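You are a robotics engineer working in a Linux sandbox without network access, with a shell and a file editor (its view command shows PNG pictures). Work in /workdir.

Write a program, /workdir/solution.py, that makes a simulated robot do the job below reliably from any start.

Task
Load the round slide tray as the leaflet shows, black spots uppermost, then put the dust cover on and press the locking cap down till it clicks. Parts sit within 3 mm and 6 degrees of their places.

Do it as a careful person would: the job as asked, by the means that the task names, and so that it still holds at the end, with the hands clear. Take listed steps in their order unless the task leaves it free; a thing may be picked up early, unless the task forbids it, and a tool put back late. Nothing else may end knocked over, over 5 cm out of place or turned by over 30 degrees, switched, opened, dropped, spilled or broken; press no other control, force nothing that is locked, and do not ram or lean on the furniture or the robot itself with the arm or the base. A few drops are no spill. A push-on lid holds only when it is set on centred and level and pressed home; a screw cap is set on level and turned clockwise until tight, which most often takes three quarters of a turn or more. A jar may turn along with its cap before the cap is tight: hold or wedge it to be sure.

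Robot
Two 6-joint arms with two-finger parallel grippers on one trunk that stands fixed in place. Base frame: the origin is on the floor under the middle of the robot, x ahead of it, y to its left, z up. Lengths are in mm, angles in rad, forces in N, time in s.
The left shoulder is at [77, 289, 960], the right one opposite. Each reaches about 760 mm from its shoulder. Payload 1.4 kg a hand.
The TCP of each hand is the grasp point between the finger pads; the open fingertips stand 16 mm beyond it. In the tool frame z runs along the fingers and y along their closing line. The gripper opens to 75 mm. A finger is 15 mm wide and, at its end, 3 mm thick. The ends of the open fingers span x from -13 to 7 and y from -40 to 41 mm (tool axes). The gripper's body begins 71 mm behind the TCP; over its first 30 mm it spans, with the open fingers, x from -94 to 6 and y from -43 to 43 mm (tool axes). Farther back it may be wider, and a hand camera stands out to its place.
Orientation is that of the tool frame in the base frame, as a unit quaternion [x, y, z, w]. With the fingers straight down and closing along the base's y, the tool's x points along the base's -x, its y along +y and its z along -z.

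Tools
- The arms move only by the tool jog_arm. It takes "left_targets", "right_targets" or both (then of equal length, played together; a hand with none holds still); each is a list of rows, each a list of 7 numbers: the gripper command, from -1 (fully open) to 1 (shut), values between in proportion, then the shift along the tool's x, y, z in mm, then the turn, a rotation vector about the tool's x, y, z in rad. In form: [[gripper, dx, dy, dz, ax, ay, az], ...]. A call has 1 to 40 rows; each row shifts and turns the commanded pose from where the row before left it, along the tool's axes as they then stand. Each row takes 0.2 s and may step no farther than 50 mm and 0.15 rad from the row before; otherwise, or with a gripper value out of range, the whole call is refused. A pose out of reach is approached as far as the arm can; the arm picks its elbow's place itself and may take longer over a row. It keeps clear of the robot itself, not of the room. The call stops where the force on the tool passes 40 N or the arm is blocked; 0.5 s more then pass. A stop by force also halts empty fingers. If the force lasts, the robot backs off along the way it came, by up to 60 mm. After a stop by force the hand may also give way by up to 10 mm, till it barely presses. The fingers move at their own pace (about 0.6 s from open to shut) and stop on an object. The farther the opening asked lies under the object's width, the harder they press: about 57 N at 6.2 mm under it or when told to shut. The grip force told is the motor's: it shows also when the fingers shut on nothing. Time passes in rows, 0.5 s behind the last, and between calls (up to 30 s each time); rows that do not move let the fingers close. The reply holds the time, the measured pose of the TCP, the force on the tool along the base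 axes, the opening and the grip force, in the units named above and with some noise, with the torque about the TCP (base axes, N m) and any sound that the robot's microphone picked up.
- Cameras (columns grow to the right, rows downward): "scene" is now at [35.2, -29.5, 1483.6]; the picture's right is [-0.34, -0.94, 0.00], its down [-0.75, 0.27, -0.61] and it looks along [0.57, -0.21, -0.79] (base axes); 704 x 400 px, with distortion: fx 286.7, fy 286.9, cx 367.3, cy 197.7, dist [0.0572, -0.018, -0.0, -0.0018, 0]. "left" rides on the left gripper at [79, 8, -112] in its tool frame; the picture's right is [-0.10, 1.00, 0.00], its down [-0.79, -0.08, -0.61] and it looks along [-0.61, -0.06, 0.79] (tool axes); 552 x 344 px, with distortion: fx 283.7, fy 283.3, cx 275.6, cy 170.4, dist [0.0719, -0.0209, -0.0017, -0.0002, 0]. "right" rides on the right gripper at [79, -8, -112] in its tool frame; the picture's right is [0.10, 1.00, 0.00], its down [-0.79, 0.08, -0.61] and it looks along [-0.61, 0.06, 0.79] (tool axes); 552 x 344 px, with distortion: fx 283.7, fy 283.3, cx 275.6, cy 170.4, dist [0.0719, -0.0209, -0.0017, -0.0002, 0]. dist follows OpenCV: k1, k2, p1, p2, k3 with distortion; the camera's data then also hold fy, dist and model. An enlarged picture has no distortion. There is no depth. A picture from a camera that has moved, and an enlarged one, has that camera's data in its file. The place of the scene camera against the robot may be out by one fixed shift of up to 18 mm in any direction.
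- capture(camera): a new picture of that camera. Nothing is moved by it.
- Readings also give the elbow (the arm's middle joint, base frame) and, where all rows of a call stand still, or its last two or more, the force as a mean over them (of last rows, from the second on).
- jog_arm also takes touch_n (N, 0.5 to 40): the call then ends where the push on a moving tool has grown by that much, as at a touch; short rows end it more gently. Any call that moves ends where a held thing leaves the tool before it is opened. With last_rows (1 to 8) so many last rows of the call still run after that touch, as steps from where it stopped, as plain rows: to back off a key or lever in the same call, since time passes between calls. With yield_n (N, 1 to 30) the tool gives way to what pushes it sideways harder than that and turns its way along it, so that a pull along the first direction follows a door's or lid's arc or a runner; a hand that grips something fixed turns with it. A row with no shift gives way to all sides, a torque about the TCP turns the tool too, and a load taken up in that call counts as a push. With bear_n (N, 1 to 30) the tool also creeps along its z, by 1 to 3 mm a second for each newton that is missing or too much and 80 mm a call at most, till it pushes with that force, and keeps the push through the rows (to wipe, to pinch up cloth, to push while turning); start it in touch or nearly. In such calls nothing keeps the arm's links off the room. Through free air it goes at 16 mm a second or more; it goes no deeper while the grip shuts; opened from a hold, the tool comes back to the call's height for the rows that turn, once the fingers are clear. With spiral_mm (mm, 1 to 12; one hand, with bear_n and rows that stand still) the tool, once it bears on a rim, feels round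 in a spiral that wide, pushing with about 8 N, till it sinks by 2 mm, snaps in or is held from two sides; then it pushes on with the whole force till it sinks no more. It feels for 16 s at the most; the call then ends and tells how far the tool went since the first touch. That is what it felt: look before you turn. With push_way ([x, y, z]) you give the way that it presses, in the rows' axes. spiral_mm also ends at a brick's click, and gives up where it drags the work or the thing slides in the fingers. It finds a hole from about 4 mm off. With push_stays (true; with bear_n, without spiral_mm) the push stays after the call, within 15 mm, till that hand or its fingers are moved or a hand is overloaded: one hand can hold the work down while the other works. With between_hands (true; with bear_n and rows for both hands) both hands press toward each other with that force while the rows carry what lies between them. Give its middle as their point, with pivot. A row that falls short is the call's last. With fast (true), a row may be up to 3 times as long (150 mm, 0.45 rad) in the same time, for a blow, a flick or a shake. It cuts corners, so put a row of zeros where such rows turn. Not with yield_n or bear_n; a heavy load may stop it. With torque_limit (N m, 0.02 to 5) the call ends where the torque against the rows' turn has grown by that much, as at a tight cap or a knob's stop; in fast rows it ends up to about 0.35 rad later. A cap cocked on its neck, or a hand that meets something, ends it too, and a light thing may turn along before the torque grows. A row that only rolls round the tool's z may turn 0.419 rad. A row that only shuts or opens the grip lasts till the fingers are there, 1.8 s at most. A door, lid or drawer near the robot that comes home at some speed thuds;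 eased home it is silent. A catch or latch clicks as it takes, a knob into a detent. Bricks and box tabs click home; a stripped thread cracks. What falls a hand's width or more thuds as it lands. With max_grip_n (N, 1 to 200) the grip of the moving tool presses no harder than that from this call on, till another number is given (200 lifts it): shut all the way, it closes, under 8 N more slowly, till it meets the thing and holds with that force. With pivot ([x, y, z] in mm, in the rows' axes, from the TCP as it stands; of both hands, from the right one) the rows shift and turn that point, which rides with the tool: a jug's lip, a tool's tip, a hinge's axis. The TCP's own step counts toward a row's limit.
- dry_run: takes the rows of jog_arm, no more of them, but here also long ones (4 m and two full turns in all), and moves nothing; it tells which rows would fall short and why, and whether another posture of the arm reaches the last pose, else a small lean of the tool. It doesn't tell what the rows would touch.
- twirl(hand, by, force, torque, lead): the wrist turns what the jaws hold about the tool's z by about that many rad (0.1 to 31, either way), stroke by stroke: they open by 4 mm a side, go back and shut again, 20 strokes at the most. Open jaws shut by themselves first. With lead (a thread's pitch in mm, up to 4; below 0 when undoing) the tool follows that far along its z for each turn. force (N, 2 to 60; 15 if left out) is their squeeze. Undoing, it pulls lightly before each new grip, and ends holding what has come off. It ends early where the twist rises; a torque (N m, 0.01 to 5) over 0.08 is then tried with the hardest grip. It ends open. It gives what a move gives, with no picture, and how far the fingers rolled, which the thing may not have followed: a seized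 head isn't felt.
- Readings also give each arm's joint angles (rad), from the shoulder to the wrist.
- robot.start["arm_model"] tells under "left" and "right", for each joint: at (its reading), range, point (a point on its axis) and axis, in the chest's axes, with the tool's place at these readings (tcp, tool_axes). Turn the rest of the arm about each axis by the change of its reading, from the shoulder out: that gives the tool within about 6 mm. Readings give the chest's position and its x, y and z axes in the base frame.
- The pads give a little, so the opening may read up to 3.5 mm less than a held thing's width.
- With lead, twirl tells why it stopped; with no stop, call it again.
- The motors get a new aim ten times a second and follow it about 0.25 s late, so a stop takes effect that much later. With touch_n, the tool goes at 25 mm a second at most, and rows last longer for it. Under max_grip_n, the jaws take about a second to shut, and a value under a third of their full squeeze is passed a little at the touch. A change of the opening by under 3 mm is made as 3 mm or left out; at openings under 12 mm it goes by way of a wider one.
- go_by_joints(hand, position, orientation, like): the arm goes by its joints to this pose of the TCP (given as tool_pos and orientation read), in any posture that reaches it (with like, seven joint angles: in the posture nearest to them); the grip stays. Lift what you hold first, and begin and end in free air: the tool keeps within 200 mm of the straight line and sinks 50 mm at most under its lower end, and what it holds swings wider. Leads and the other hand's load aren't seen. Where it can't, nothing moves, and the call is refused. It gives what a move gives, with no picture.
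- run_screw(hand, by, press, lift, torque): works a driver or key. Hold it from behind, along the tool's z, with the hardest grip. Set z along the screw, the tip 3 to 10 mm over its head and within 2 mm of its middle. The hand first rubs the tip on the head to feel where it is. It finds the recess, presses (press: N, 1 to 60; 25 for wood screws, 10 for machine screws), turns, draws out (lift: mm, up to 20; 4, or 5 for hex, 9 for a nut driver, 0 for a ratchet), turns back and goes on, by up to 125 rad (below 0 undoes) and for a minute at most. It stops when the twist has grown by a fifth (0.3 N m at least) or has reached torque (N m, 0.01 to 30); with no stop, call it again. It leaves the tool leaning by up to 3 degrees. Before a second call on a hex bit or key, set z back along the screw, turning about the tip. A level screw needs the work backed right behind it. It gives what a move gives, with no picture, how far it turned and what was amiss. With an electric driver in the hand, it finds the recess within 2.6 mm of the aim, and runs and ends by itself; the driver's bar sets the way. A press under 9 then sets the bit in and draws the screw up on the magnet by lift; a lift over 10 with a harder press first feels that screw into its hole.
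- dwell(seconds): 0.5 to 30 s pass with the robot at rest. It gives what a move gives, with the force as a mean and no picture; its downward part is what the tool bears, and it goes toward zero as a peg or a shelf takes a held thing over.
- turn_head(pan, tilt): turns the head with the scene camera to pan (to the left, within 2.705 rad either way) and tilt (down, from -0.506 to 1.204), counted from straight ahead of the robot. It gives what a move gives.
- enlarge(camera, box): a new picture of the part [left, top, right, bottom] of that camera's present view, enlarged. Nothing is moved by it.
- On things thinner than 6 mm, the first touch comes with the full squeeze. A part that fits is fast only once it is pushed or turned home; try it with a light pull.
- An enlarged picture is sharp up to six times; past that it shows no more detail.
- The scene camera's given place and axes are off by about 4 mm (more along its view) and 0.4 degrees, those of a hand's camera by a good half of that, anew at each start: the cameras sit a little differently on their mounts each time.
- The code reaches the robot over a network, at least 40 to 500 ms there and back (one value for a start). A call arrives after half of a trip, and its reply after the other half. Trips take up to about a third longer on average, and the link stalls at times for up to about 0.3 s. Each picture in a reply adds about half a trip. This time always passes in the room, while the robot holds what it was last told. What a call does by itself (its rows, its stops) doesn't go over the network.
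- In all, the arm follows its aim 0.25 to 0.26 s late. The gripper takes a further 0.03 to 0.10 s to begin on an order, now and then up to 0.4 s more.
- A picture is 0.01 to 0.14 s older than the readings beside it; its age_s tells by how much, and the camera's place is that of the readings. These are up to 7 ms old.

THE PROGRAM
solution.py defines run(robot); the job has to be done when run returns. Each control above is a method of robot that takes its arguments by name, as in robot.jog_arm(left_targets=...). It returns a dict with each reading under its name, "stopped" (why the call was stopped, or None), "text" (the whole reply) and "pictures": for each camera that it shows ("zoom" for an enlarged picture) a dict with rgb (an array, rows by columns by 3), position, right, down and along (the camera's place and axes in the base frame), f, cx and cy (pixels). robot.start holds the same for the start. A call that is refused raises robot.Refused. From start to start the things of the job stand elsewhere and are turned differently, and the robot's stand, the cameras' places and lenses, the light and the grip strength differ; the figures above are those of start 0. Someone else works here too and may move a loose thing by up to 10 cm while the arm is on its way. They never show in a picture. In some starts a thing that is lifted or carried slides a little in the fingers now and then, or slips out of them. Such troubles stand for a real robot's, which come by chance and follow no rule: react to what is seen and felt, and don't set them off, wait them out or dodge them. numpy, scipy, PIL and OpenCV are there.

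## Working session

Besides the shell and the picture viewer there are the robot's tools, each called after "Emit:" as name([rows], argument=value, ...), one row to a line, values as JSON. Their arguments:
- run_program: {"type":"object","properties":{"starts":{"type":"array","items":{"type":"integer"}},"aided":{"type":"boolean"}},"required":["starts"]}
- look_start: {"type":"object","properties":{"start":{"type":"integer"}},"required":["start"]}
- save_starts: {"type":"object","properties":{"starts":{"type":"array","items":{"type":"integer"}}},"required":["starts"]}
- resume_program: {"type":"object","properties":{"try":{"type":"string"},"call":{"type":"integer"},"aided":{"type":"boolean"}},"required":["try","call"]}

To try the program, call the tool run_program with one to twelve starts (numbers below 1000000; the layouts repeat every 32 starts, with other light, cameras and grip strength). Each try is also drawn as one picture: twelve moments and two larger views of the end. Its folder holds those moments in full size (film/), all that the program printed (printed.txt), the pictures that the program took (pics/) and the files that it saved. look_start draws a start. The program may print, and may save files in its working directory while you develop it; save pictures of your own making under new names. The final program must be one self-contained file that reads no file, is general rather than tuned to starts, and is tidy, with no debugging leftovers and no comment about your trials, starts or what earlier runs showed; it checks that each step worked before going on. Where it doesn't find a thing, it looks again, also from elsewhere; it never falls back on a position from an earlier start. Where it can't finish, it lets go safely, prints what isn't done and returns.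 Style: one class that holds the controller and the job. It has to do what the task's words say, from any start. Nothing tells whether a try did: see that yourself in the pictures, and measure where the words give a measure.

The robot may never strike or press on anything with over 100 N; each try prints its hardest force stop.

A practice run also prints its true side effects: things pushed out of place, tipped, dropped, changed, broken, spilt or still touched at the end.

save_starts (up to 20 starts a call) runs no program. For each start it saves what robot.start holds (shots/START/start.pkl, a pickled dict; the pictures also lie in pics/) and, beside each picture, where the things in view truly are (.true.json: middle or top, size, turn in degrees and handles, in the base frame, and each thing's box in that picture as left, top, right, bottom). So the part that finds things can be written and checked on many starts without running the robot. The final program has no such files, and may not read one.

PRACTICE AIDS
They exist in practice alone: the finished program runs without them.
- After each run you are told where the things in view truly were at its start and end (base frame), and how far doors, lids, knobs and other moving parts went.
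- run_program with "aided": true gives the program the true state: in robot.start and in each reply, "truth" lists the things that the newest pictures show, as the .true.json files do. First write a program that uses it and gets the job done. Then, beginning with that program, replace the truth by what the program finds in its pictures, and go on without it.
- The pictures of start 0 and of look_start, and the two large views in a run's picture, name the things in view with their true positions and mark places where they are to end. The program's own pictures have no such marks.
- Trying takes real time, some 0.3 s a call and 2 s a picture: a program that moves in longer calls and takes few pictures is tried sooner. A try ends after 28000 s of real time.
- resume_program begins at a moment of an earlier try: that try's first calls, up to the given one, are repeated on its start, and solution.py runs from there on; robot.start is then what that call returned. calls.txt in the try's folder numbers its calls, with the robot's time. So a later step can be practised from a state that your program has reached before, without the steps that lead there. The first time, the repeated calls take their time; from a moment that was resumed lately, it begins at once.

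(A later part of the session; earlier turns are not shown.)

View /workdir/pics/m0.png

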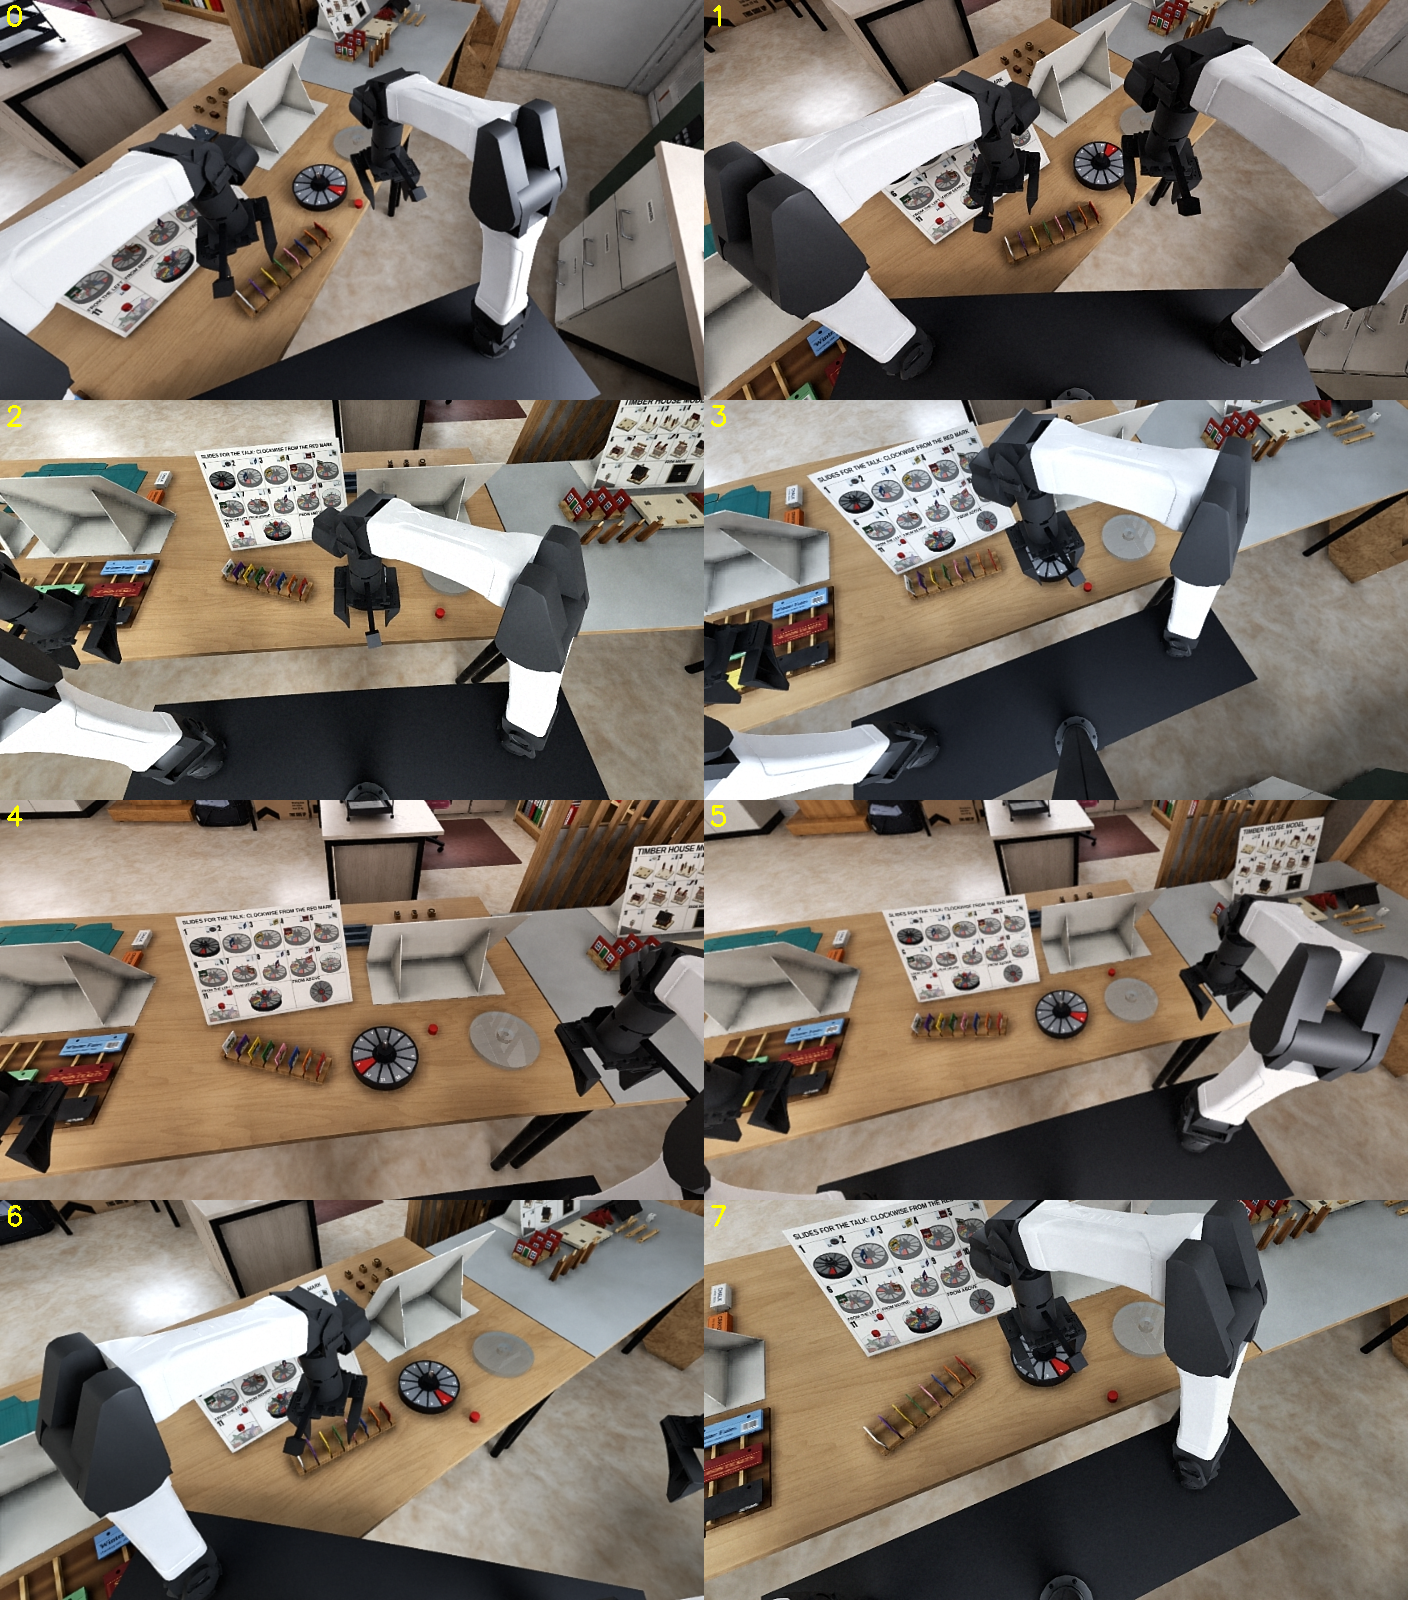

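View /workdir/pics/m1.png

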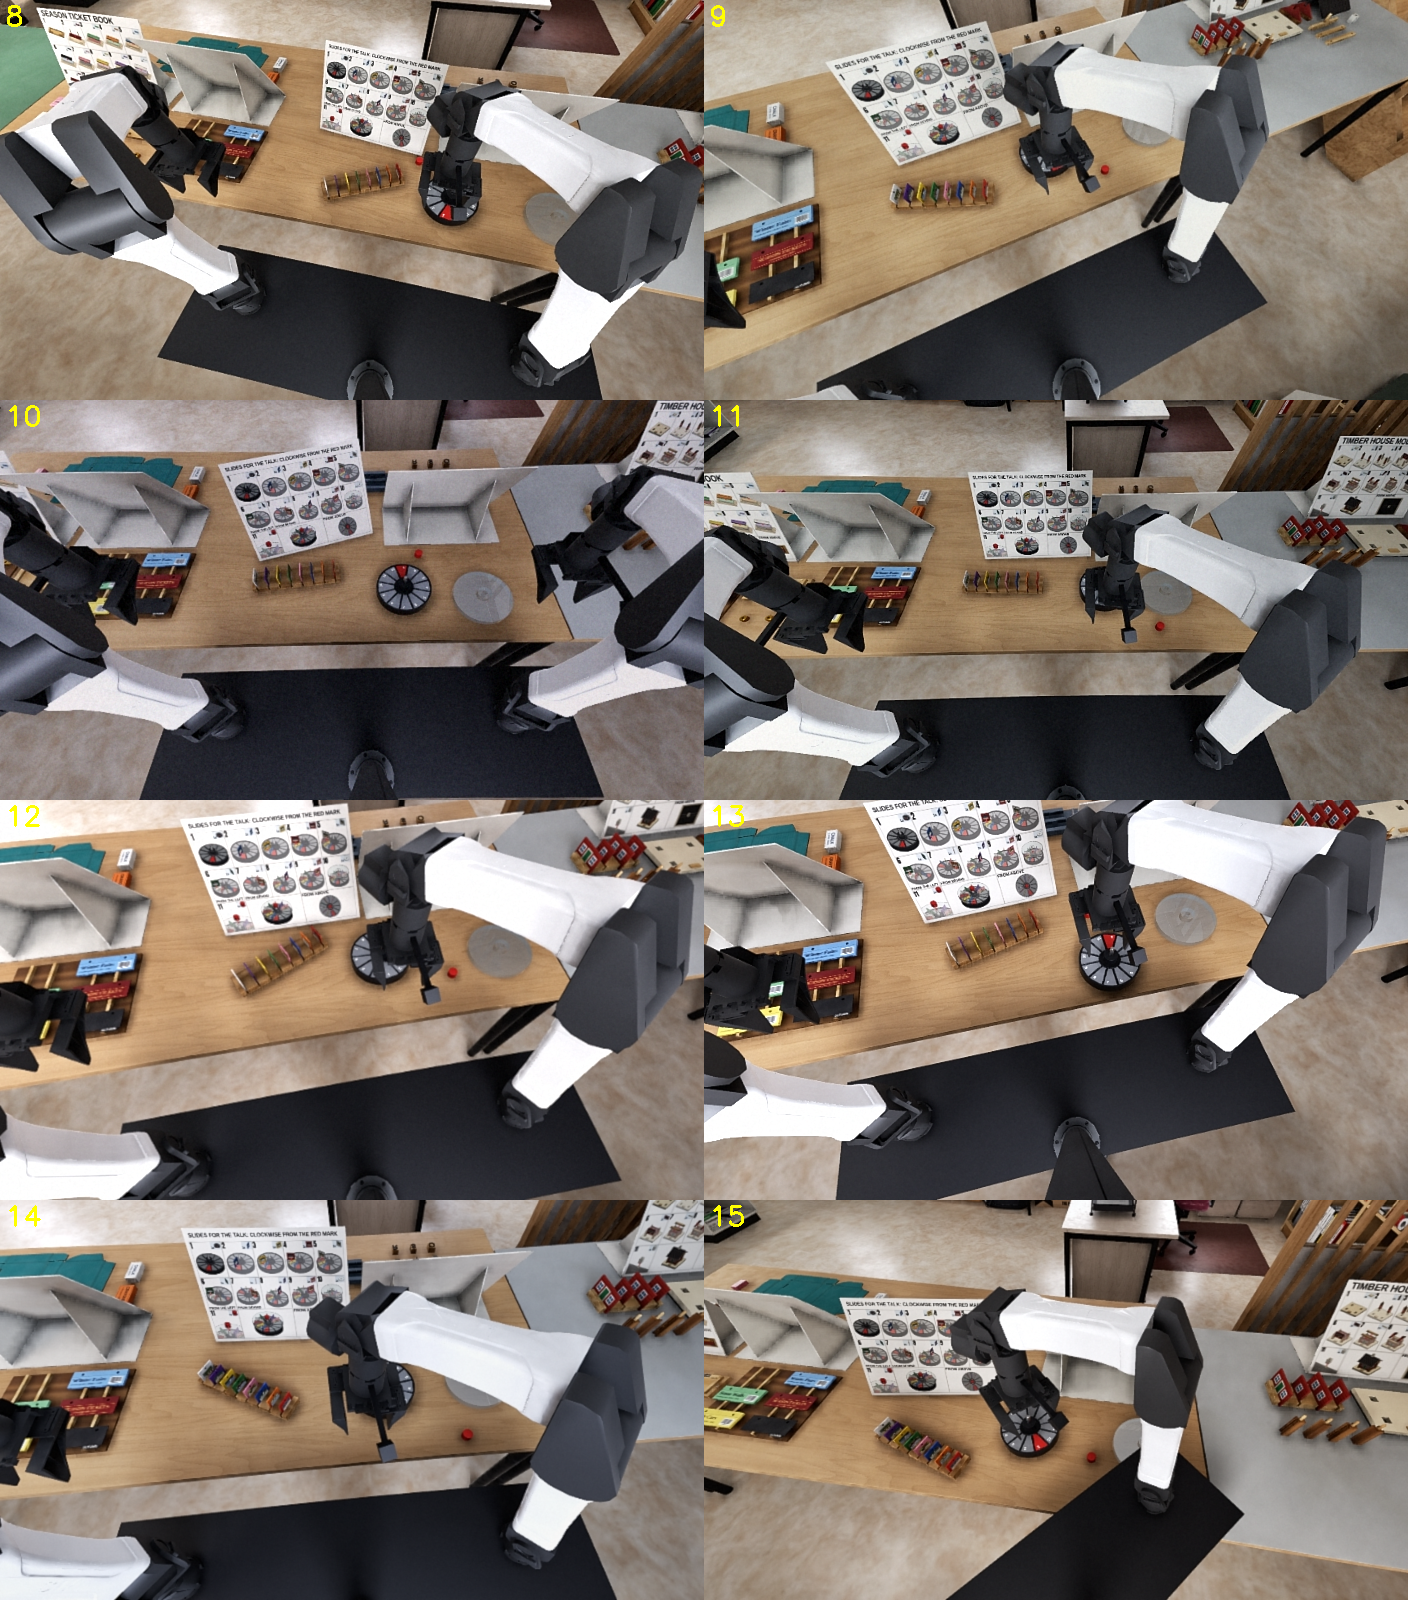

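```bash
cd /workdir; cat > solution.py <<'EOF'
import numpy as np
def run(robot):
    for box in ([170,95,360,230],[175,100,270,165],[255,95,350,165],[185,155,280,230],[265,150,360,220],[340,215,430,300],[215,220,335,290],[460,200,550,275],[415,215,450,245]):
        r=robot.enlarge(camera='scene',box=box)
        print({k:(v if k!='rgb' else v.shape) for k,v in r['pictures']['zoom'].items()})
    print(r['text'])
EOF
```

```text
(no output)
```

Emit:
run_program(starts=[4], aided=true)

```text
start 4: the program ran to its end; ended at 4 s after 9 calls; force stops 0; side effects: none; picture: runs/003_start4/film.png
truly, at the start (base frame, mm): round slide tray middle [496.0, -119.0, 784.0], turned -171.0 degrees; blue slide middle [506.0, 112.0, 771.0], turned -112.0 degrees; yellow slide middle [546.0, 212.0, 771.0], turned -112.0 degrees; red slide middle [480.0, 45.0, 771.0], turned -112.0 degrees; white slide middle [573.0, 279.0, 771.0], turned -112.0 degrees; green slide middle [533.0, 179.0, 771.0], turned -112.0 degrees; orange slide middle [493.0, 78.0, 771.0], turned -112.0 degrees; purple slide middle [560.0, 245.0, 771.0], turned -112.0 degrees; pink slide middle [520.0, 145.0, 771.0], turned -112.0 degrees; dust cover middle [521.0, -457.0, 757.0], turned -158.0 degrees; locking cap middle [573.0, -272.0, 750.0], turned 41.0 degrees; black divider middle [445.0, 630.0, 756.0], turned -90.0 degrees; front cover middle [535.0, 630.0, 756.0], turned -90.0 degrees; ribbed board middle [535.0, 715.0, 747.0], turned -90.0 degrees; yellow ticket pad middle [448.0, 800.0, 758.0], turned -90.0 degrees
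truly, at the end (base frame, mm): round slide tray middle [496.0, -119.0, 784.0], turned -171.0 degrees; blue slide middle [506.0, 112.0, 771.0], turned -112.0 degrees; yellow slide middle [546.0, 212.0, 771.0], turned -112.0 degrees; red slide middle [480.0, 45.0, 771.0], turned -112.0 degrees; white slide middle [573.0, 279.0, 771.0], turned -112.0 degrees; green slide middle [533.0, 179.0, 771.0], turned -112.0 degrees; orange slide middle [493.0, 78.0, 771.0], turned -112.0 degrees; purple slide middle [560.0, 245.0, 771.0], turned -112.0 degrees; pink slide middle [520.0, 145.0, 771.0], turned -112.0 degrees; dust cover middle [521.0, -457.0, 757.0], turned -158.0 degrees; locking cap middle [573.0, -272.0, 750.0], turned 41.0 degrees; black divider middle [445.0, 630.0, 756.0], turned -90.0 degrees; front cover middle [535.0, 630.0, 756.0], turned -90.0 degrees; ribbed board middle [535.0, 715.0, 747.0], turned -90.0 degrees; yellow ticket pad middle [448.0, 800.0, 758.0], turned -90.0 degrees
{'position': array([  45. ,  -11.2, 1490.5]), 'right': array([-0.1219, -0.9925,  0.    ]), 'down': array([-0.738 ,  0.0906, -0.6687]), 'along': array([ 0.6637, -0.0815, -0.7435]), 'f': 945.4, 'cx': 647.7, 'cy': 301.3, 'age_s': 0.044, 'rgb': (397, 704, 3)}
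{'position': array([  45. ,  -11.2, 1490.5]), 'right': array([-0.1219, -0.9925,  0.    ]), 'down': array([-0.738 ,  0.0906, -0.6687]), 'along': array([ 0.6637, -0.0815, -0.7435]), 'f': 1968.5, 'cx': 1226.9, 'cy': 593.9, 'age_s': 0.026, 'rgb': (397, 704, 3)}
{'position': array([  45. ,  -11.2, 1490.5]), 'right': array([-0.1219, -0.9925,  0.    ]), 'down': array([-0.738 ,  0.0906, -0.6687]), 'along': array([ 0.6637, -0.0815, -0.7435]), 'f': 1823.5, 'cx': 717.9, 'cy': 581.2, 'age_s': 0.034, 'rgb': (397, 704, 3)}
{'position': array([  45. ,  -11.2, 1490.5]), 'right': array([-0.1219, -0.9925,  0.    ]), 'down': array([-0.738 ,  0.0906, -0.6687]), 'along': array([ 0.6637, -0.0815, -0.7435]), 'f': 1703.8, 'cx': 1059.1, 'cy': 225.6, 'age_s': 0.036, 'rgb': (397, 704, 3)}
{'position': array([  45. ,  -11.2, 1490.5]), 'right': array([-0.1219, -0.9925,  0.    ]), 'down': array([-0.738 ,  0.0906, -0.6687]), 'along': array([ 0.6637, -0.0815, -0.7435]), 'f': 1817.2, 'cx': 661.1, 'cy': 270.2, 'age_s': 0.051, 'rgb': (397, 704, 3)}
{'position': array([  45. ,  -11.2, 1490.5]), 'right': array([-0.1219, -0.9925,  0.    ]), 'down': array([-0.738 ,  0.0906, -0.6687]), 'along': array([ 0.6637, -0.0815, -0.7435]), 'f': 1503.4, 'cx': 268.7, 'cy': -81.1, 'age_s': 0.032, 'rgb': (397, 704, 3)}
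{'position': array([  45. ,  -11.2, 1490.5]), 'right': array([-0.1219, -0.9925,  0.    ]), 'down': array([-0.738 ,  0.0906, -0.6687]), 'along': array([ 0.6637, -0.0815, -0.7435]), 'f': 1819.3, 'cx': 869.9, 'cy': -124.9, 'age_s': 0.024, 'rgb': (397, 704, 3)}
{'position': array([  45. ,  -11.2, 1490.5]), 'right': array([-0.1219, -0.9925,  0.    ]), 'down': array([-0.738 ,  0.0906, -0.6687]), 'along': array([ 0.6637, -0.0815, -0.7435]), 'f': 1703.8, 'cx': -373.6, 'cy': -12.0, 'age_s': 0.049, 'rgb': (397, 704, 3)}
{'position': array([  45. ,  -11.2, 1490.5]), 'right': array([-0.1219, -0.9925,  0.    ]), 'down': array([-0.738 ,  0.0906, -0.6687]), 'along': array([ 0.6637, -0.0815, -0.7435]), 'f': 4236.9, 'cx': -510.1, 'cy': -228.2, 'age_s': 0.05, 'rgb': (397, 704, 3)}
13.24 times; it has an f, cx and cy of its own
```

```bash
cd /workdir; ls -R runs/003_start4; cat runs/003_start4/calls.txt; python3 -c "
import cv2,numpy as np,glob
f=sorted(glob.glob('runs/003_start4/pics/*zoom.png'))
ims=[cv2.imread(x) for x in f]
cv2.imwrite('pics/a.png',np.vstack([np.hstack(ims[1:3]),np.hstack(ims[3:5])]))
cv2.imwrite('pics/b.png',np.vstack([np.hstack(ims[5:7]),np.hstack(ims[7:9])]))
"
```

```text
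runs/003_start4:
calls.txt
film
film.png
pics
printed.txt
solution.py

runs/003_start4/film:
00_0s.png
01_0s.png
02_0s.png
03_0s.png
04_0s.png
05_0s.png
06_4s.png
07_4s.png
08_4s.png
09_4s.png
10_4s.png
11_4s.png

runs/003_start4/pics:
000_left.json
000_left.png
000_right.json
000_right.png
000_scene.json
000_scene.png
001_zoom.json
001_zoom.png
002_zoom.json
002_zoom.png
003_zoom.json
003_zoom.png
004_zoom.json
004_zoom.png
005_zoom.json
005_zoom.png
006_zoom.json
006_zoom.png
007_zoom.json
007_zoom.png
008_zoom.json
008_zoom.png
009_zoom.json
009_zoom.png
1 0.2 s enlarge
2 0.7 s enlarge
3 1.2 s enlarge
4 1.7 s enlarge
5 2.2 s enlarge
6 2.7 s enlarge
7 3.2 s enlarge
8 3.7 s enlarge
9 4.2 s enlarge
```

View /workdir/pics/a.png

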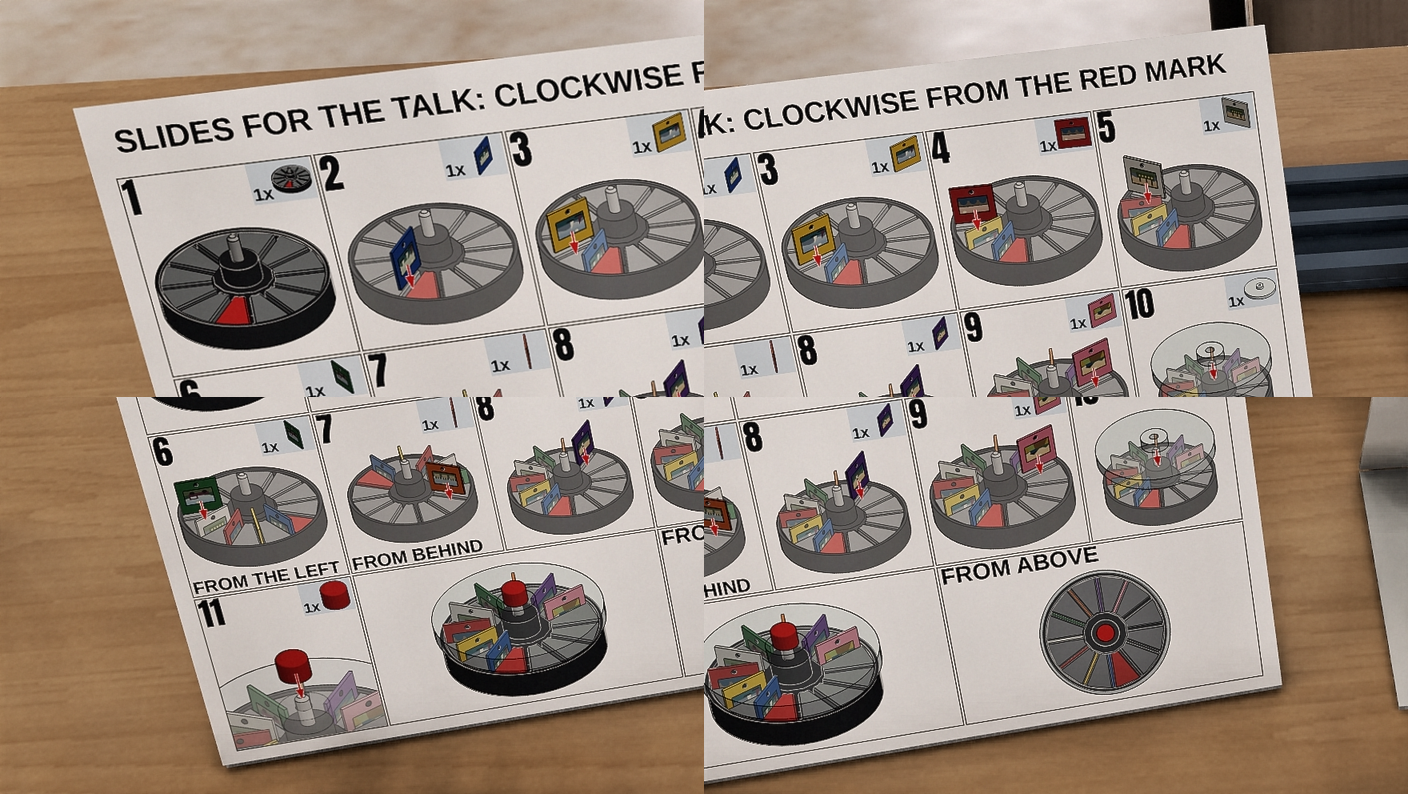

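View /workdir/pics/b.png

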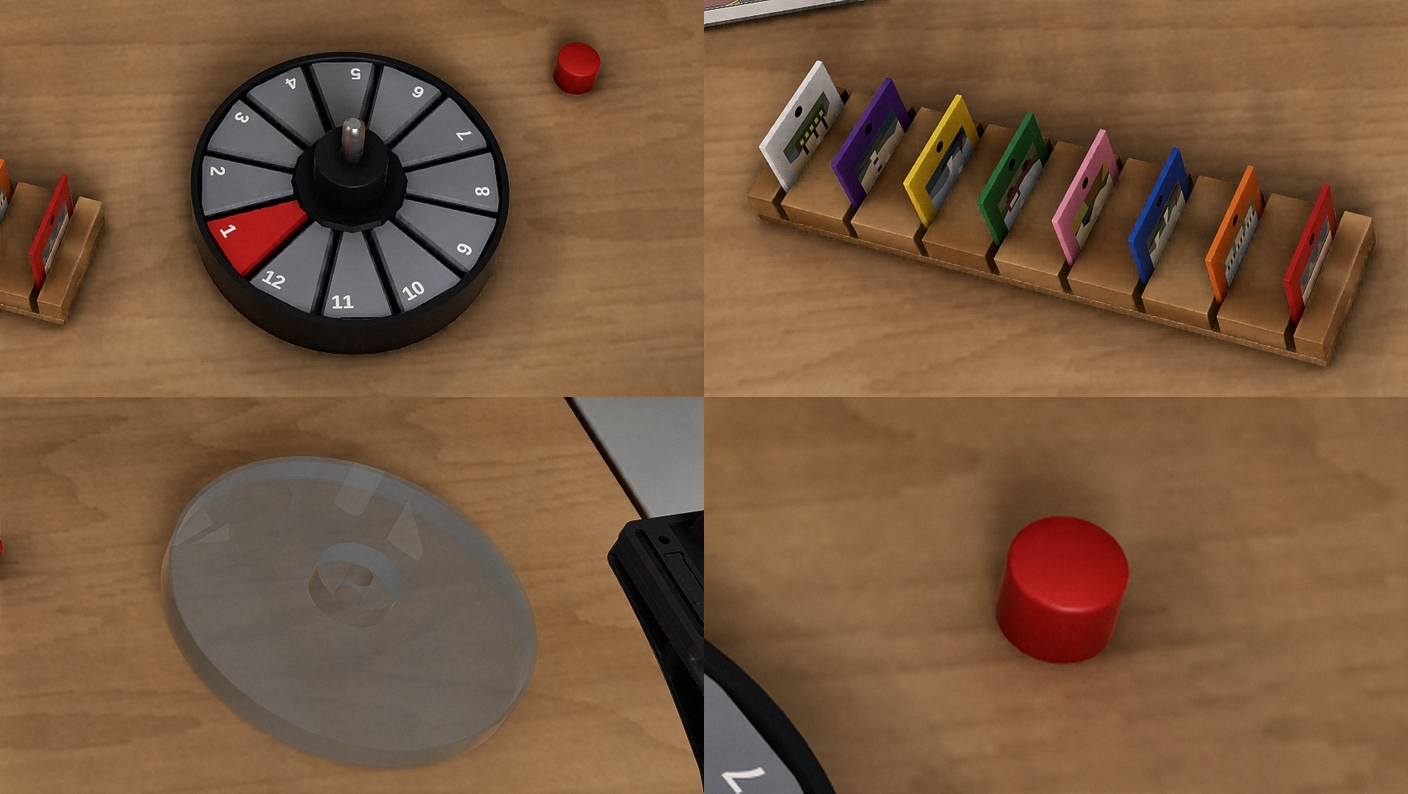

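View /workdir/runs/003_start4/film.png

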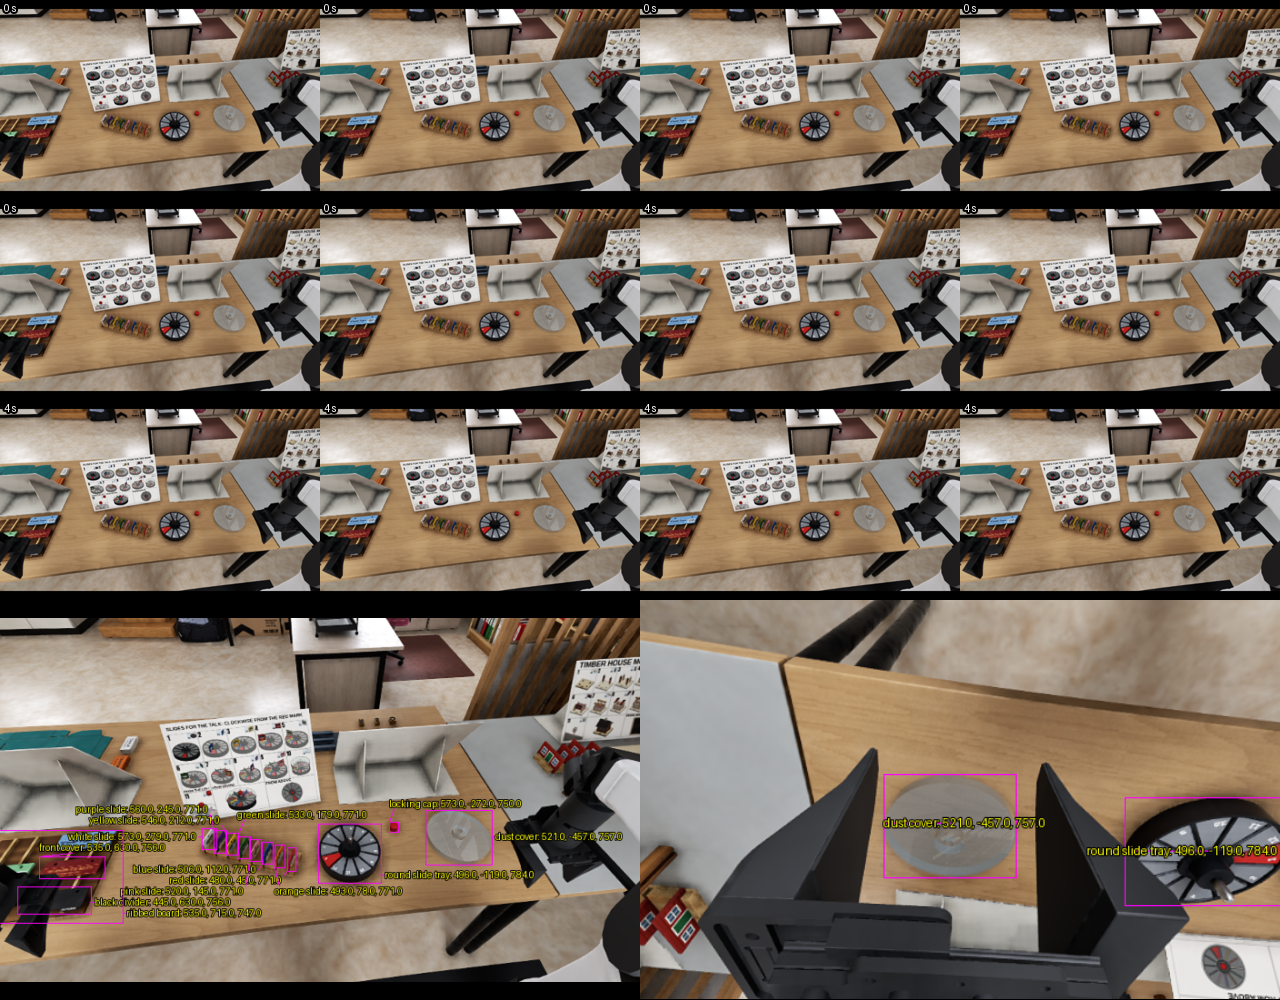

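```bash
cd /workdir
cat > solution.py <<'EOF'
import numpy as np, os, time, pickle
def run(robot):
    print(os.getcwd(), os.listdir('.'))
    def show(tag,r,h='right'):
        print(tag, r['clock'], r[h+'_tool_pos'], r[h+'_orientation'], r[h+'_joint angles'], r[h+'_wrist_force'], r[h+'_width'], r['stopped'], list(r['pictures']))
    show('start',robot.start)
    r=robot.jog_arm(right_targets=[[-1,0,0,0,0,0,0]]); print(r['text']); print([k for k in r]); show('zero',r)
    for i in range(3):
        r=robot.jog_arm(right_targets=[[-1,0,0,0,0,0,0]]); show('zero',r)
    r=robot.jog_arm(right_targets=[[-1,-25,25,0,0,0,0]]*4); show('move',r)
    for i in range(2):
        r=robot.jog_arm(right_targets=[[-1,0,0,0,0,0,0]]); show('zero',r)
    for ax in range(3):
        for s in (1,-1):
            for i in range(8):
                row=[-1,0,0,0,0,0,0]; row[1+ax]=s*1.0
                r=robot.jog_arm(right_targets=[row]); show(f'ax{ax} {s}',r)
    r=robot.dry_run(right_targets=[[-1,-200,0,0,0,0,0]]); print(r['text'], list(r))
    r=robot.capture(camera='right'); print(r['text'], list(r))
    r=robot.dwell(seconds=1); print(r['text'], list(r))
EOF
```

```text
(no output)
```

Emit:
run_program(starts=[4])

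```text
start 4: the program ran to its end; ended at 61 s after 58 calls; force stops 0; side effects: none; picture: runs/004_start4/film.png
truly, at the start (base frame, mm): round slide tray middle [496.0, -119.0, 784.0], turned -171.0 degrees; blue slide middle [506.0, 112.0, 771.0], turned -112.0 degrees; yellow slide middle [546.0, 212.0, 771.0], turned -112.0 degrees; red slide middle [480.0, 45.0, 771.0], turned -112.0 degrees; white slide middle [573.0, 279.0, 771.0], turned -112.0 degrees; green slide middle [533.0, 179.0, 771.0], turned -112.0 degrees; orange slide middle [493.0, 78.0, 771.0], turned -112.0 degrees; purple slide middle [560.0, 245.0, 771.0], turned -112.0 degrees; pink slide middle [520.0, 145.0, 771.0], turned -112.0 degrees; dust cover middle [521.0, -457.0, 757.0], turned -158.0 degrees; locking cap middle [573.0, -272.0, 750.0], turned 41.0 degrees; black divider middle [445.0, 630.0, 756.0], turned -90.0 degrees; front cover middle [535.0, 630.0, 756.0], turned -90.0 degrees; ribbed board middle [535.0, 715.0, 747.0], turned -90.0 degrees; yellow ticket pad middle [448.0, 800.0, 758.0], turned -90.0 degrees
truly, at the end (base frame, mm): round slide tray middle [496.0, -119.0, 784.0], turned -171.0 degrees; blue slide middle [506.0, 112.0, 771.0], turned -112.0 degrees; yellow slide middle [546.0, 212.0, 771.0], turned -112.0 degrees; red slide middle [480.0, 45.0, 771.0], turned -112.0 degrees; white slide middle [573.0, 279.0, 771.0], turned -112.0 degrees; green slide middle [533.0, 179.0, 771.0], turned -112.0 degrees; orange slide middle [493.0, 78.0, 771.0], turned -112.0 degrees; purple slide middle [560.0, 245.0, 771.0], turned -112.0 degrees; pink slide middle [520.0, 145.0, 771.0], turned -112.0 degrees; dust cover middle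 [521.0, -457.0, 757.0], turned -158.0 degrees; locking cap middle [573.0, -272.0, 750.0], turned 41.0 degrees; black divider middle [445.0, 630.0, 756.0], turned -90.0 degrees; front cover middle [535.0, 630.0, 756.0], turned -90.0 degrees; ribbed board middle [535.0, 715.0, 747.0], turned -90.0 degrees; yellow ticket pad middle [448.0, 800.0, 758.0], turned -90.0 degrees; type leaflet middle [786.0, -325.0, 873.0], turned 90.0 degrees
8, 1.293, 1.578, -0.14] [-0.6, 0.8, -0.9] 74.9 None []
ax2 -1 52.8 [373.3, -352.9, 962.3] [0.002, 1.0, -0.003, 0.004] [-0.145, 0.337, 0.0, 1.501, 1.297, 1.578, -0.14] [-1.6, -0.6, 0.1] 74.9 None []
ax2 -1 53.9 [373.2, -351.6, 963.1] [0.001, 1.0, -0.003, 0.004] [-0.141, 0.335, 0.0, 1.497, 1.3, 1.578, -0.14] [3.9, 0.2, 1.3] 74.9 None []
ax2 -1 54.9 [373.2, -352.3, 963.6] [0.002, 1.0, -0.004, 0.003] [-0.143, 0.337, 0.0, 1.496, 1.304, 1.578, -0.14] [-0.5, -0.5, -0.5] 74.9 None []
ax2 -1 55.9 [374.1, -352.6, 964.7] [0.002, 1.0, -0.003, 0.004] [-0.143, 0.339, 0.0, 1.487, 1.307, 1.578, -0.14] [-0.8, -0.7, -0.6] 74.9 None []
ax2 -1 57.0 [374.3, -352.7, 966.2] [0.002, 1.0, -0.003, 0.004] [-0.143, 0.339, 0.0, 1.482, 1.312, 1.578, -0.14] [-1.1, 0.2, -0.7] 74.9 None []
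ax2 -1 58.0 [373.5, -352.4, 967.1] [0.002, 1.0, -0.004, 0.003] [-0.143, 0.339, 0.0, 1.478, 1.318, 1.578, -0.14] [-5.3, 0.6, -2.9] 74.9 None []
right hand would fall short: row 1 (row 1: joint 4 at its end (1 is at the shoulder); short by 114.0 mm and 0.0 rad; no clear posture reaches the last pose from here; it does with the tool turned by [0.0, -0.524, 0.0] rad about the base axes) ['stopped', 'text', 'right hand would fall short', 'pictures']
taken ['stopped', 'text', 'taken', 'pictures']
clock: 60.7
left_tool_pos: [252.9, 475.1, 967.0]
left_orientation: [0.0, 1.0, 0.007, 0.0]
left_wrist_force: [-0.6, -0.7, 0.6]
left_mean force: [-0.26, 0.04, -0.01]
left_moment: [-0.03, -0.02, 0.02]
left_width: 74.9
left_gripper_force: 0.1
left_joint angles: [-0.63, 0.079, 0.0, 1.794, 1.26, 1.583, -0.63]
left_elbow: [93.0, 324.1, 1223.0]
right_tool_pos: [373.6, -352.4, 967.2]
right_orientation: [0.002, 1.0, -0.003, 0.003]
right_wrist_force: [-1.0, 0.0, 0.0]
right_mean force: [-0.99, 0.15, -0.7]
right_moment: [0.04, 0.01, 0.02]
right_width: 74.9
right_gripper_force: 0.1
right_joint angles: [-0.143, 0.339, 0.0, 1.478, 1.318, 1.578, -0.14]
right_elbow: [166.0, -315.0, 1209.2]
chest position: [-0.1, 0.1, 960.3]
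chest axes: [[1.0, 0.0, 0.0], [0.0, 1.0, 0.0], [0.0, 0.0, 1.0]]
head pan, tilt: [-0.122, 0.838] ['stopped', 'text', 'clock', 'left_tool_pos', 'left_orientation', 'left_wrist_force', 'left_mean force', 'left_moment', 'left_width', 'left_gripper_force', 'left_joint angles', 'left_elbow', 'right_tool_pos', 'right_orientation', 'right_wrist_force', 'right_mean force', 'right_moment', 'right_width', 'right_gripper_force', 'right_joint angles', 'right_elbow', 'chest position', 'chest axes', 'head pan, tilt', 'pictures']
```

```bash
cd /workdir; cut -c1-200 runs/004_start4/printed.txt | sed -n '1,4p;22,80p'
```

```text
/workdir/runs/004_start4 ['.link', 'solution.py', 'printed.txt', 'pics']
start 0.0 [272.3, -454.0, 968.1] [0.002, 1.0, -0.006, 0.002] [-0.536, 0.094, 0.0, 1.773, 1.264, 1.58, -0.532] [0.7, -0.8, -0.1] 74.9 None ['scene', 'right', 'left']
clock: 0.9
left_tool_pos: [252.8, 475.2, 967.0]
right joints allow a turn about the tool's z of: [2.793, -1.571]
chest position: [-0.1, 0.1, 960.3]
chest axes: [[1.0, 0.0, 0.0], [0.0, 1.0, 0.0], [0.0, 0.0, 1.0]]
head pan, tilt: [-0.122, 0.838]
['stopped', 'text', 'clock', 'left_tool_pos', 'left_orientation', 'left_wrist_force', 'left_mean force', 'left_moment', 'left_width', 'left_gripper_force', 'left_joint angles', 'left_elbow', 'right_to
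zero 0.9 [272.4, -454.0, 968.1] [0.002, 1.0, -0.006, 0.002] [-0.536, 0.094, 0.0, 1.773, 1.264, 1.58, -0.532] [0.7, 0.0, -0.4] 74.9 None []
zero 2.0 [272.4, -454.0, 968.1] [0.002, 1.0, -0.006, 0.002] [-0.536, 0.094, 0.0, 1.773, 1.264, 1.58, -0.532] [0.0, 0.0, 0.2] 74.9 None []
zero 3.0 [272.4, -454.0, 968.1] [0.002, 1.0, -0.006, 0.002] [-0.536, 0.094, 0.0, 1.773, 1.264, 1.58, -0.532] [-0.7, 0.9, 0.8] 74.9 None []
zero 4.1 [272.4, -454.0, 968.1] [0.002, 1.0, -0.006, 0.002] [-0.536, 0.094, 0.0, 1.773, 1.264, 1.58, -0.532] [0.7, 1.0, -0.2] 74.9 None []
move 5.7 [371.1, -352.7, 968.2] [0.001, 1.0, -0.003, 0.004] [-0.145, 0.326, 0.0, 1.491, 1.316, 1.576, -0.143] [-4.2, 0.1, -2.2] 74.9 None []
zero 6.8 [371.3, -352.6, 968.2] [0.0, 1.0, -0.003, 0.004] [-0.145, 0.326, 0.0, 1.491, 1.316, 1.576, -0.145] [-0.6, 0.0, -0.9] 74.9 None []
zero 7.8 [371.3, -352.6, 968.2] [0.0, 1.0, -0.003, 0.004] [-0.145, 0.326, 0.0, 1.491, 1.316, 1.576, -0.145] [-1.7, 0.3, -1.0] 74.9 None []
ax0 1 8.9 [371.4, -353.1, 968.5] [0.001, 1.0, -0.003, 0.004] [-0.147, 0.326, 0.0, 1.489, 1.316, 1.576, -0.145] [-2.0, 0.0, 0.1] 74.9 None []
ax0 1 9.9 [371.3, -352.2, 968.3] [0.001, 1.0, -0.003, 0.004] [-0.143, 0.326, 0.0, 1.491, 1.316, 1.576, -0.141] [0.2, -0.8, -0.5] 74.9 None []
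ax0 1 11.0 [369.7, -352.2, 966.8] [0.001, 1.0, -0.003, 0.002] [-0.145, 0.325, 0.0, 1.497, 1.314, 1.576, -0.141] [1.5, 0.4, 1.2] 74.9 None []
ax0 1 12.1 [368.8, -352.1, 965.6] [0.001, 1.0, -0.003, 0.001] [-0.145, 0.325, 0.0, 1.503, 1.312, 1.576, -0.141] [1.5, -0.2, 0.6] 74.9 None []
ax0 1 13.1 [367.7, -352.0, 966.0] [0.002, 1.0, -0.003, 0.0] [-0.145, 0.321, 0.0, 1.508, 1.312, 1.576, -0.141] [2.9, -0.2, 0.3] 74.9 None []
ax0 1 14.2 [366.7, -352.4, 965.8] [0.002, 1.0, -0.003, 0.0] [-0.147, 0.318, 0.0, 1.513, 1.311, 1.576, -0.143] [0.6, 0.5, 0.6] 74.9 None []
ax0 1 15.2 [366.2, -352.4, 966.4] [0.002, 1.0, -0.003, 0.001] [-0.147, 0.314, 0.0, 1.515, 1.311, 1.576, -0.143] [1.4, 0.3, 0.0] 74.9 None []
ax0 1 16.2 [364.8, -352.8, 966.5] [0.003, 1.0, -0.003, 0.001] [-0.148, 0.309, 0.0, 1.522, 1.309, 1.576, -0.143] [5.6, 0.7, 1.7] 74.9 None []
ax0 -1 17.3 [364.9, -352.7, 966.5] [0.003, 1.0, -0.003, 0.001] [-0.148, 0.309, 0.0, 1.52, 1.311, 1.576, -0.143] [-0.5, 0.1, -0.1] 74.9 None []
ax0 -1 18.3 [366.5, -352.3, 967.4] [0.002, 1.0, -0.003, 0.003] [-0.147, 0.309, 0.0, 1.515, 1.309, 1.576, -0.143] [3.0, -0.1, 1.6] 74.9 None []
ax0 -1 19.3 [366.5, -352.8, 967.0] [0.003, 1.0, -0.003, 0.003] [-0.148, 0.311, 0.0, 1.515, 1.311, 1.576, -0.143] [-1.5, 0.6, -0.5] 74.9 None []
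ax0 -1 20.4 [367.9, -353.0, 967.6] [0.003, 1.0, -0.004, 0.003] [-0.148, 0.316, 0.0, 1.506, 1.312, 1.576, -0.143] [-2.3, 0.8, -1.1] 74.9 None []
ax0 -1 21.5 [368.9, -352.3, 968.0] [0.001, 1.0, -0.004, 0.003] [-0.145, 0.318, 0.0, 1.501, 1.314, 1.576, -0.143] [-5.8, 0.1, -2.2] 74.9 None []
ax0 -1 22.6 [370.3, -353.5, 968.3] [0.002, 1.0, -0.004, 0.003] [-0.147, 0.325, 0.0, 1.492, 1.318, 1.576, -0.143] [-3.5, 0.6, -1.9] 74.9 None []
ax0 -1 23.6 [370.7, -353.3, 967.6] [0.002, 1.0, -0.003, 0.003] [-0.147, 0.326, 0.0, 1.491, 1.318, 1.576, -0.143] [-1.8, 0.3, -0.8] 74.9 None []
ax0 -1 24.6 [372.6, -352.8, 967.5] [0.001, 1.0, -0.003, 0.003] [-0.145, 0.333, 0.0, 1.482, 1.319, 1.576, -0.143] [-1.6, -0.7, -0.2] 74.9 None []
ax1 1 25.6 [372.8, -352.9, 968.0] [0.002, 1.0, -0.003, 0.003] [-0.145, 0.333, 0.0, 1.48, 1.319, 1.576, -0.141] [-2.2, 0.6, 0.1] 74.9 None []
ax1 1 26.7 [372.9, -351.7, 967.9] [0.002, 1.0, -0.003, 0.003] [-0.141, 0.335, 0.0, 1.48, 1.319, 1.576, -0.138] [-2.0, -0.6, -1.0] 74.9 None []
ax1 1 27.8 [372.8, -351.8, 967.9] [0.002, 1.0, -0.003, 0.003] [-0.143, 0.335, 0.0, 1.48, 1.319, 1.576, -0.14] [-1.4, -0.6, -0.2] 74.9 None []
ax1 1 28.8 [373.1, -350.7, 967.9] [0.002, 1.0, -0.003, 0.003] [-0.138, 0.333, 0.0, 1.48, 1.319, 1.576, -0.136] [-0.1, -0.9, 0.8] 74.9 None []
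ax1 1 29.8 [373.4, -348.9, 968.0] [0.002, 1.0, -0.003, 0.003] [-0.134, 0.333, 0.0, 1.48, 1.319, 1.576, -0.131] [-0.1, -0.4, -0.3] 74.9 None []
ax1 1 30.8 [373.2, -348.4, 967.8] [0.002, 1.0, -0.003, 0.003] [-0.133, 0.333, 0.0, 1.48, 1.319, 1.576, -0.129] [1.1, 0.0, -0.3] 74.9 None []
ax1 1 31.9 [373.2, -348.2, 967.8] [0.002, 1.0, -0.003, 0.003] [-0.131, 0.333, 0.0, 1.48, 1.319, 1.576, -0.129] [-0.4, -0.5, 1.1] 74.9 None []
ax1 1 32.9 [373.6, -346.4, 967.9] [0.002, 1.0, -0.003, 0.003] [-0.127, 0.333, 0.0, 1.482, 1.319, 1.576, -0.124] [0.3, -0.2, 0.6] 74.9 None []
ax1 -1 34.0 [373.6, -346.4, 967.9] [0.001, 1.0, -0.003, 0.003] [-0.127, 0.333, 0.0, 1.482, 1.319, 1.576, -0.124] [-0.7, -0.2, 0.1] 74.9 None []
ax1 -1 35.1 [373.5, -346.1, 968.0] [0.001, 1.0, -0.003, 0.003] [-0.126, 0.335, 0.0, 1.48, 1.321, 1.576, -0.124] [-5.8, -0.3, -2.3] 74.9 None []
ax1 -1 36.1 [373.6, -347.2, 968.2] [0.003, 1.0, -0.004, 0.003] [-0.129, 0.335, 0.0, 1.48, 1.321, 1.576, -0.126] [-0.6, 0.5, -0.2] 74.9 None []
ax1 -1 37.2 [373.5, -348.3, 967.8] [0.003, 1.0, -0.004, 0.003] [-0.133, 0.335, 0.0, 1.48, 1.319, 1.576, -0.127] [-0.9, 1.5, 0.8] 74.9 None []
ax1 -1 38.2 [373.3, -349.0, 967.9] [0.003, 1.0, -0.004, 0.003] [-0.134, 0.335, 0.0, 1.48, 1.319, 1.576, -0.129] [-0.3, 0.6, -0.6] 74.9 None []
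ax1 -1 39.2 [373.1, -350.1, 968.1] [0.003, 1.0, -0.004, 0.003] [-0.138, 0.335, 0.0, 1.48, 1.319, 1.576, -0.133] [0.0, 1.2, 0.5] 74.9 None []
ax1 -1 40.3 [373.0, -351.1, 968.0] [0.003, 1.0, -0.004, 0.003] [-0.141, 0.335, 0.0, 1.48, 1.319, 1.576, -0.134] [0.7, 0.2, -0.5] 74.9 None []
ax1 -1 41.3 [373.0, -351.1, 968.0] [0.003, 1.0, -0.004, 0.003] [-0.141, 0.335, 0.0, 1.48, 1.319, 1.576, -0.134] [-0.2, 0.7, 0.8] 74.9 None []
ax2 1 42.3 [372.8, -352.3, 966.7] [0.003, 1.0, -0.004, 0.003] [-0.143, 0.335, 0.0, 1.485, 1.314, 1.576, -0.138] [1.2, 0.0, 0.9] 74.9 None []
ax2 1 43.4 [372.7, -352.4, 966.7] [0.003, 1.0, -0.004, 0.003] [-0.143, 0.335, 0.0, 1.484, 1.314, 1.576, -0.138] [1.1, 0.0, 1.4] 74.9 None []
ax2 1 44.4 [372.5, -352.1, 964.7] [0.003, 1.0, -0.004, 0.003] [-0.143, 0.335, 0.0, 1.492, 1.309, 1.576, -0.138] [0.2, 0.3, 0.9] 74.9 None []
ax2 1 45.5 [372.7, -352.1, 964.3] [0.003, 1.0, -0.004, 0.003] [-0.143, 0.335, 0.0, 1.494, 1.307, 1.576, -0.14] [-1.5, 0.6, -0.5] 74.9 None []
ax2 1 46.5 [372.8, -352.7, 963.1] [0.003, 1.0, -0.004, 0.003] [-0.145, 0.335, 0.0, 1.499, 1.302, 1.576, -0.14] [1.1, 0.2, 1.3] 74.9 None []
ax2 1 47.5 [372.9, -352.3, 963.0] [0.002, 1.0, -0.004, 0.003] [-0.143, 0.335, 0.0, 1.499, 1.302, 1.576, -0.14] [-0.1, 0.6, 1.2] 74.9 None []
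ax2 1 48.6 [372.6, -352.3, 962.1] [0.002, 1.0, -0.004, 0.003] [-0.143, 0.335, 0.0, 1.503, 1.297, 1.576, -0.14] [0.6, -0.1, 0.4] 74.9 None []
ax2 1 49.7 [372.7, -352.8, 960.6] [0.002, 1.0, -0.003, 0.004] [-0.145, 0.335, 0.0, 1.508, 1.292, 1.576, -0.14] [0.9, 0.9, 0.4] 74.9 None []
ax2 -1 50.7 [372.7, -352.6, 960.6] [0.002, 1.0, -0.003, 0.004] [-0.143, 0.335, 0.0, 1.508, 1.292, 1.578, -0.14] [0.2, -0.1, 0.2] 74.9 None []
ax2 -1 51.7 [372.5, -352.4, 960.7] [0.002, 1.0, -0.003, 0.003] [-0.143, 0.335, 0.0, 1.508, 1.293, 1.578, -0.14] [-0.6, 0.8, -0.9] 74.9 None []
ax2 -1 52.8 [373.3, -352.9, 962.3] [0.002, 1.0, -0.003, 0.004] [-0.145, 0.337, 0.0, 1.501, 1.297, 1.578, -0.14] [-1.6, -0.6, 0.1] 74.9 None []
ax2 -1 53.9 [373.2, -351.6, 963.1] [0.001, 1.0, -0.003, 0.004] [-0.141, 0.335, 0.0, 1.497, 1.3, 1.578, -0.14] [3.9, 0.2, 1.3] 74.9 None []
ax2 -1 54.9 [373.2, -352.3, 963.6] [0.002, 1.0, -0.004, 0.003] [-0.143, 0.337, 0.0, 1.496, 1.304, 1.578, -0.14] [-0.5, -0.5, -0.5] 74.9 None []
ax2 -1 55.9 [374.1, -352.6, 964.7] [0.002, 1.0, -0.003, 0.004] [-0.143, 0.339, 0.0, 1.487, 1.307, 1.578, -0.14] [-0.8, -0.7, -0.6] 74.9 None []
ax2 -1 57.0 [374.3, -352.7, 966.2] [0.002, 1.0, -0.003, 0.004] [-0.143, 0.339, 0.0, 1.482, 1.312, 1.578, -0.14] [-1.1, 0.2, -0.7] 74.9 None []
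```

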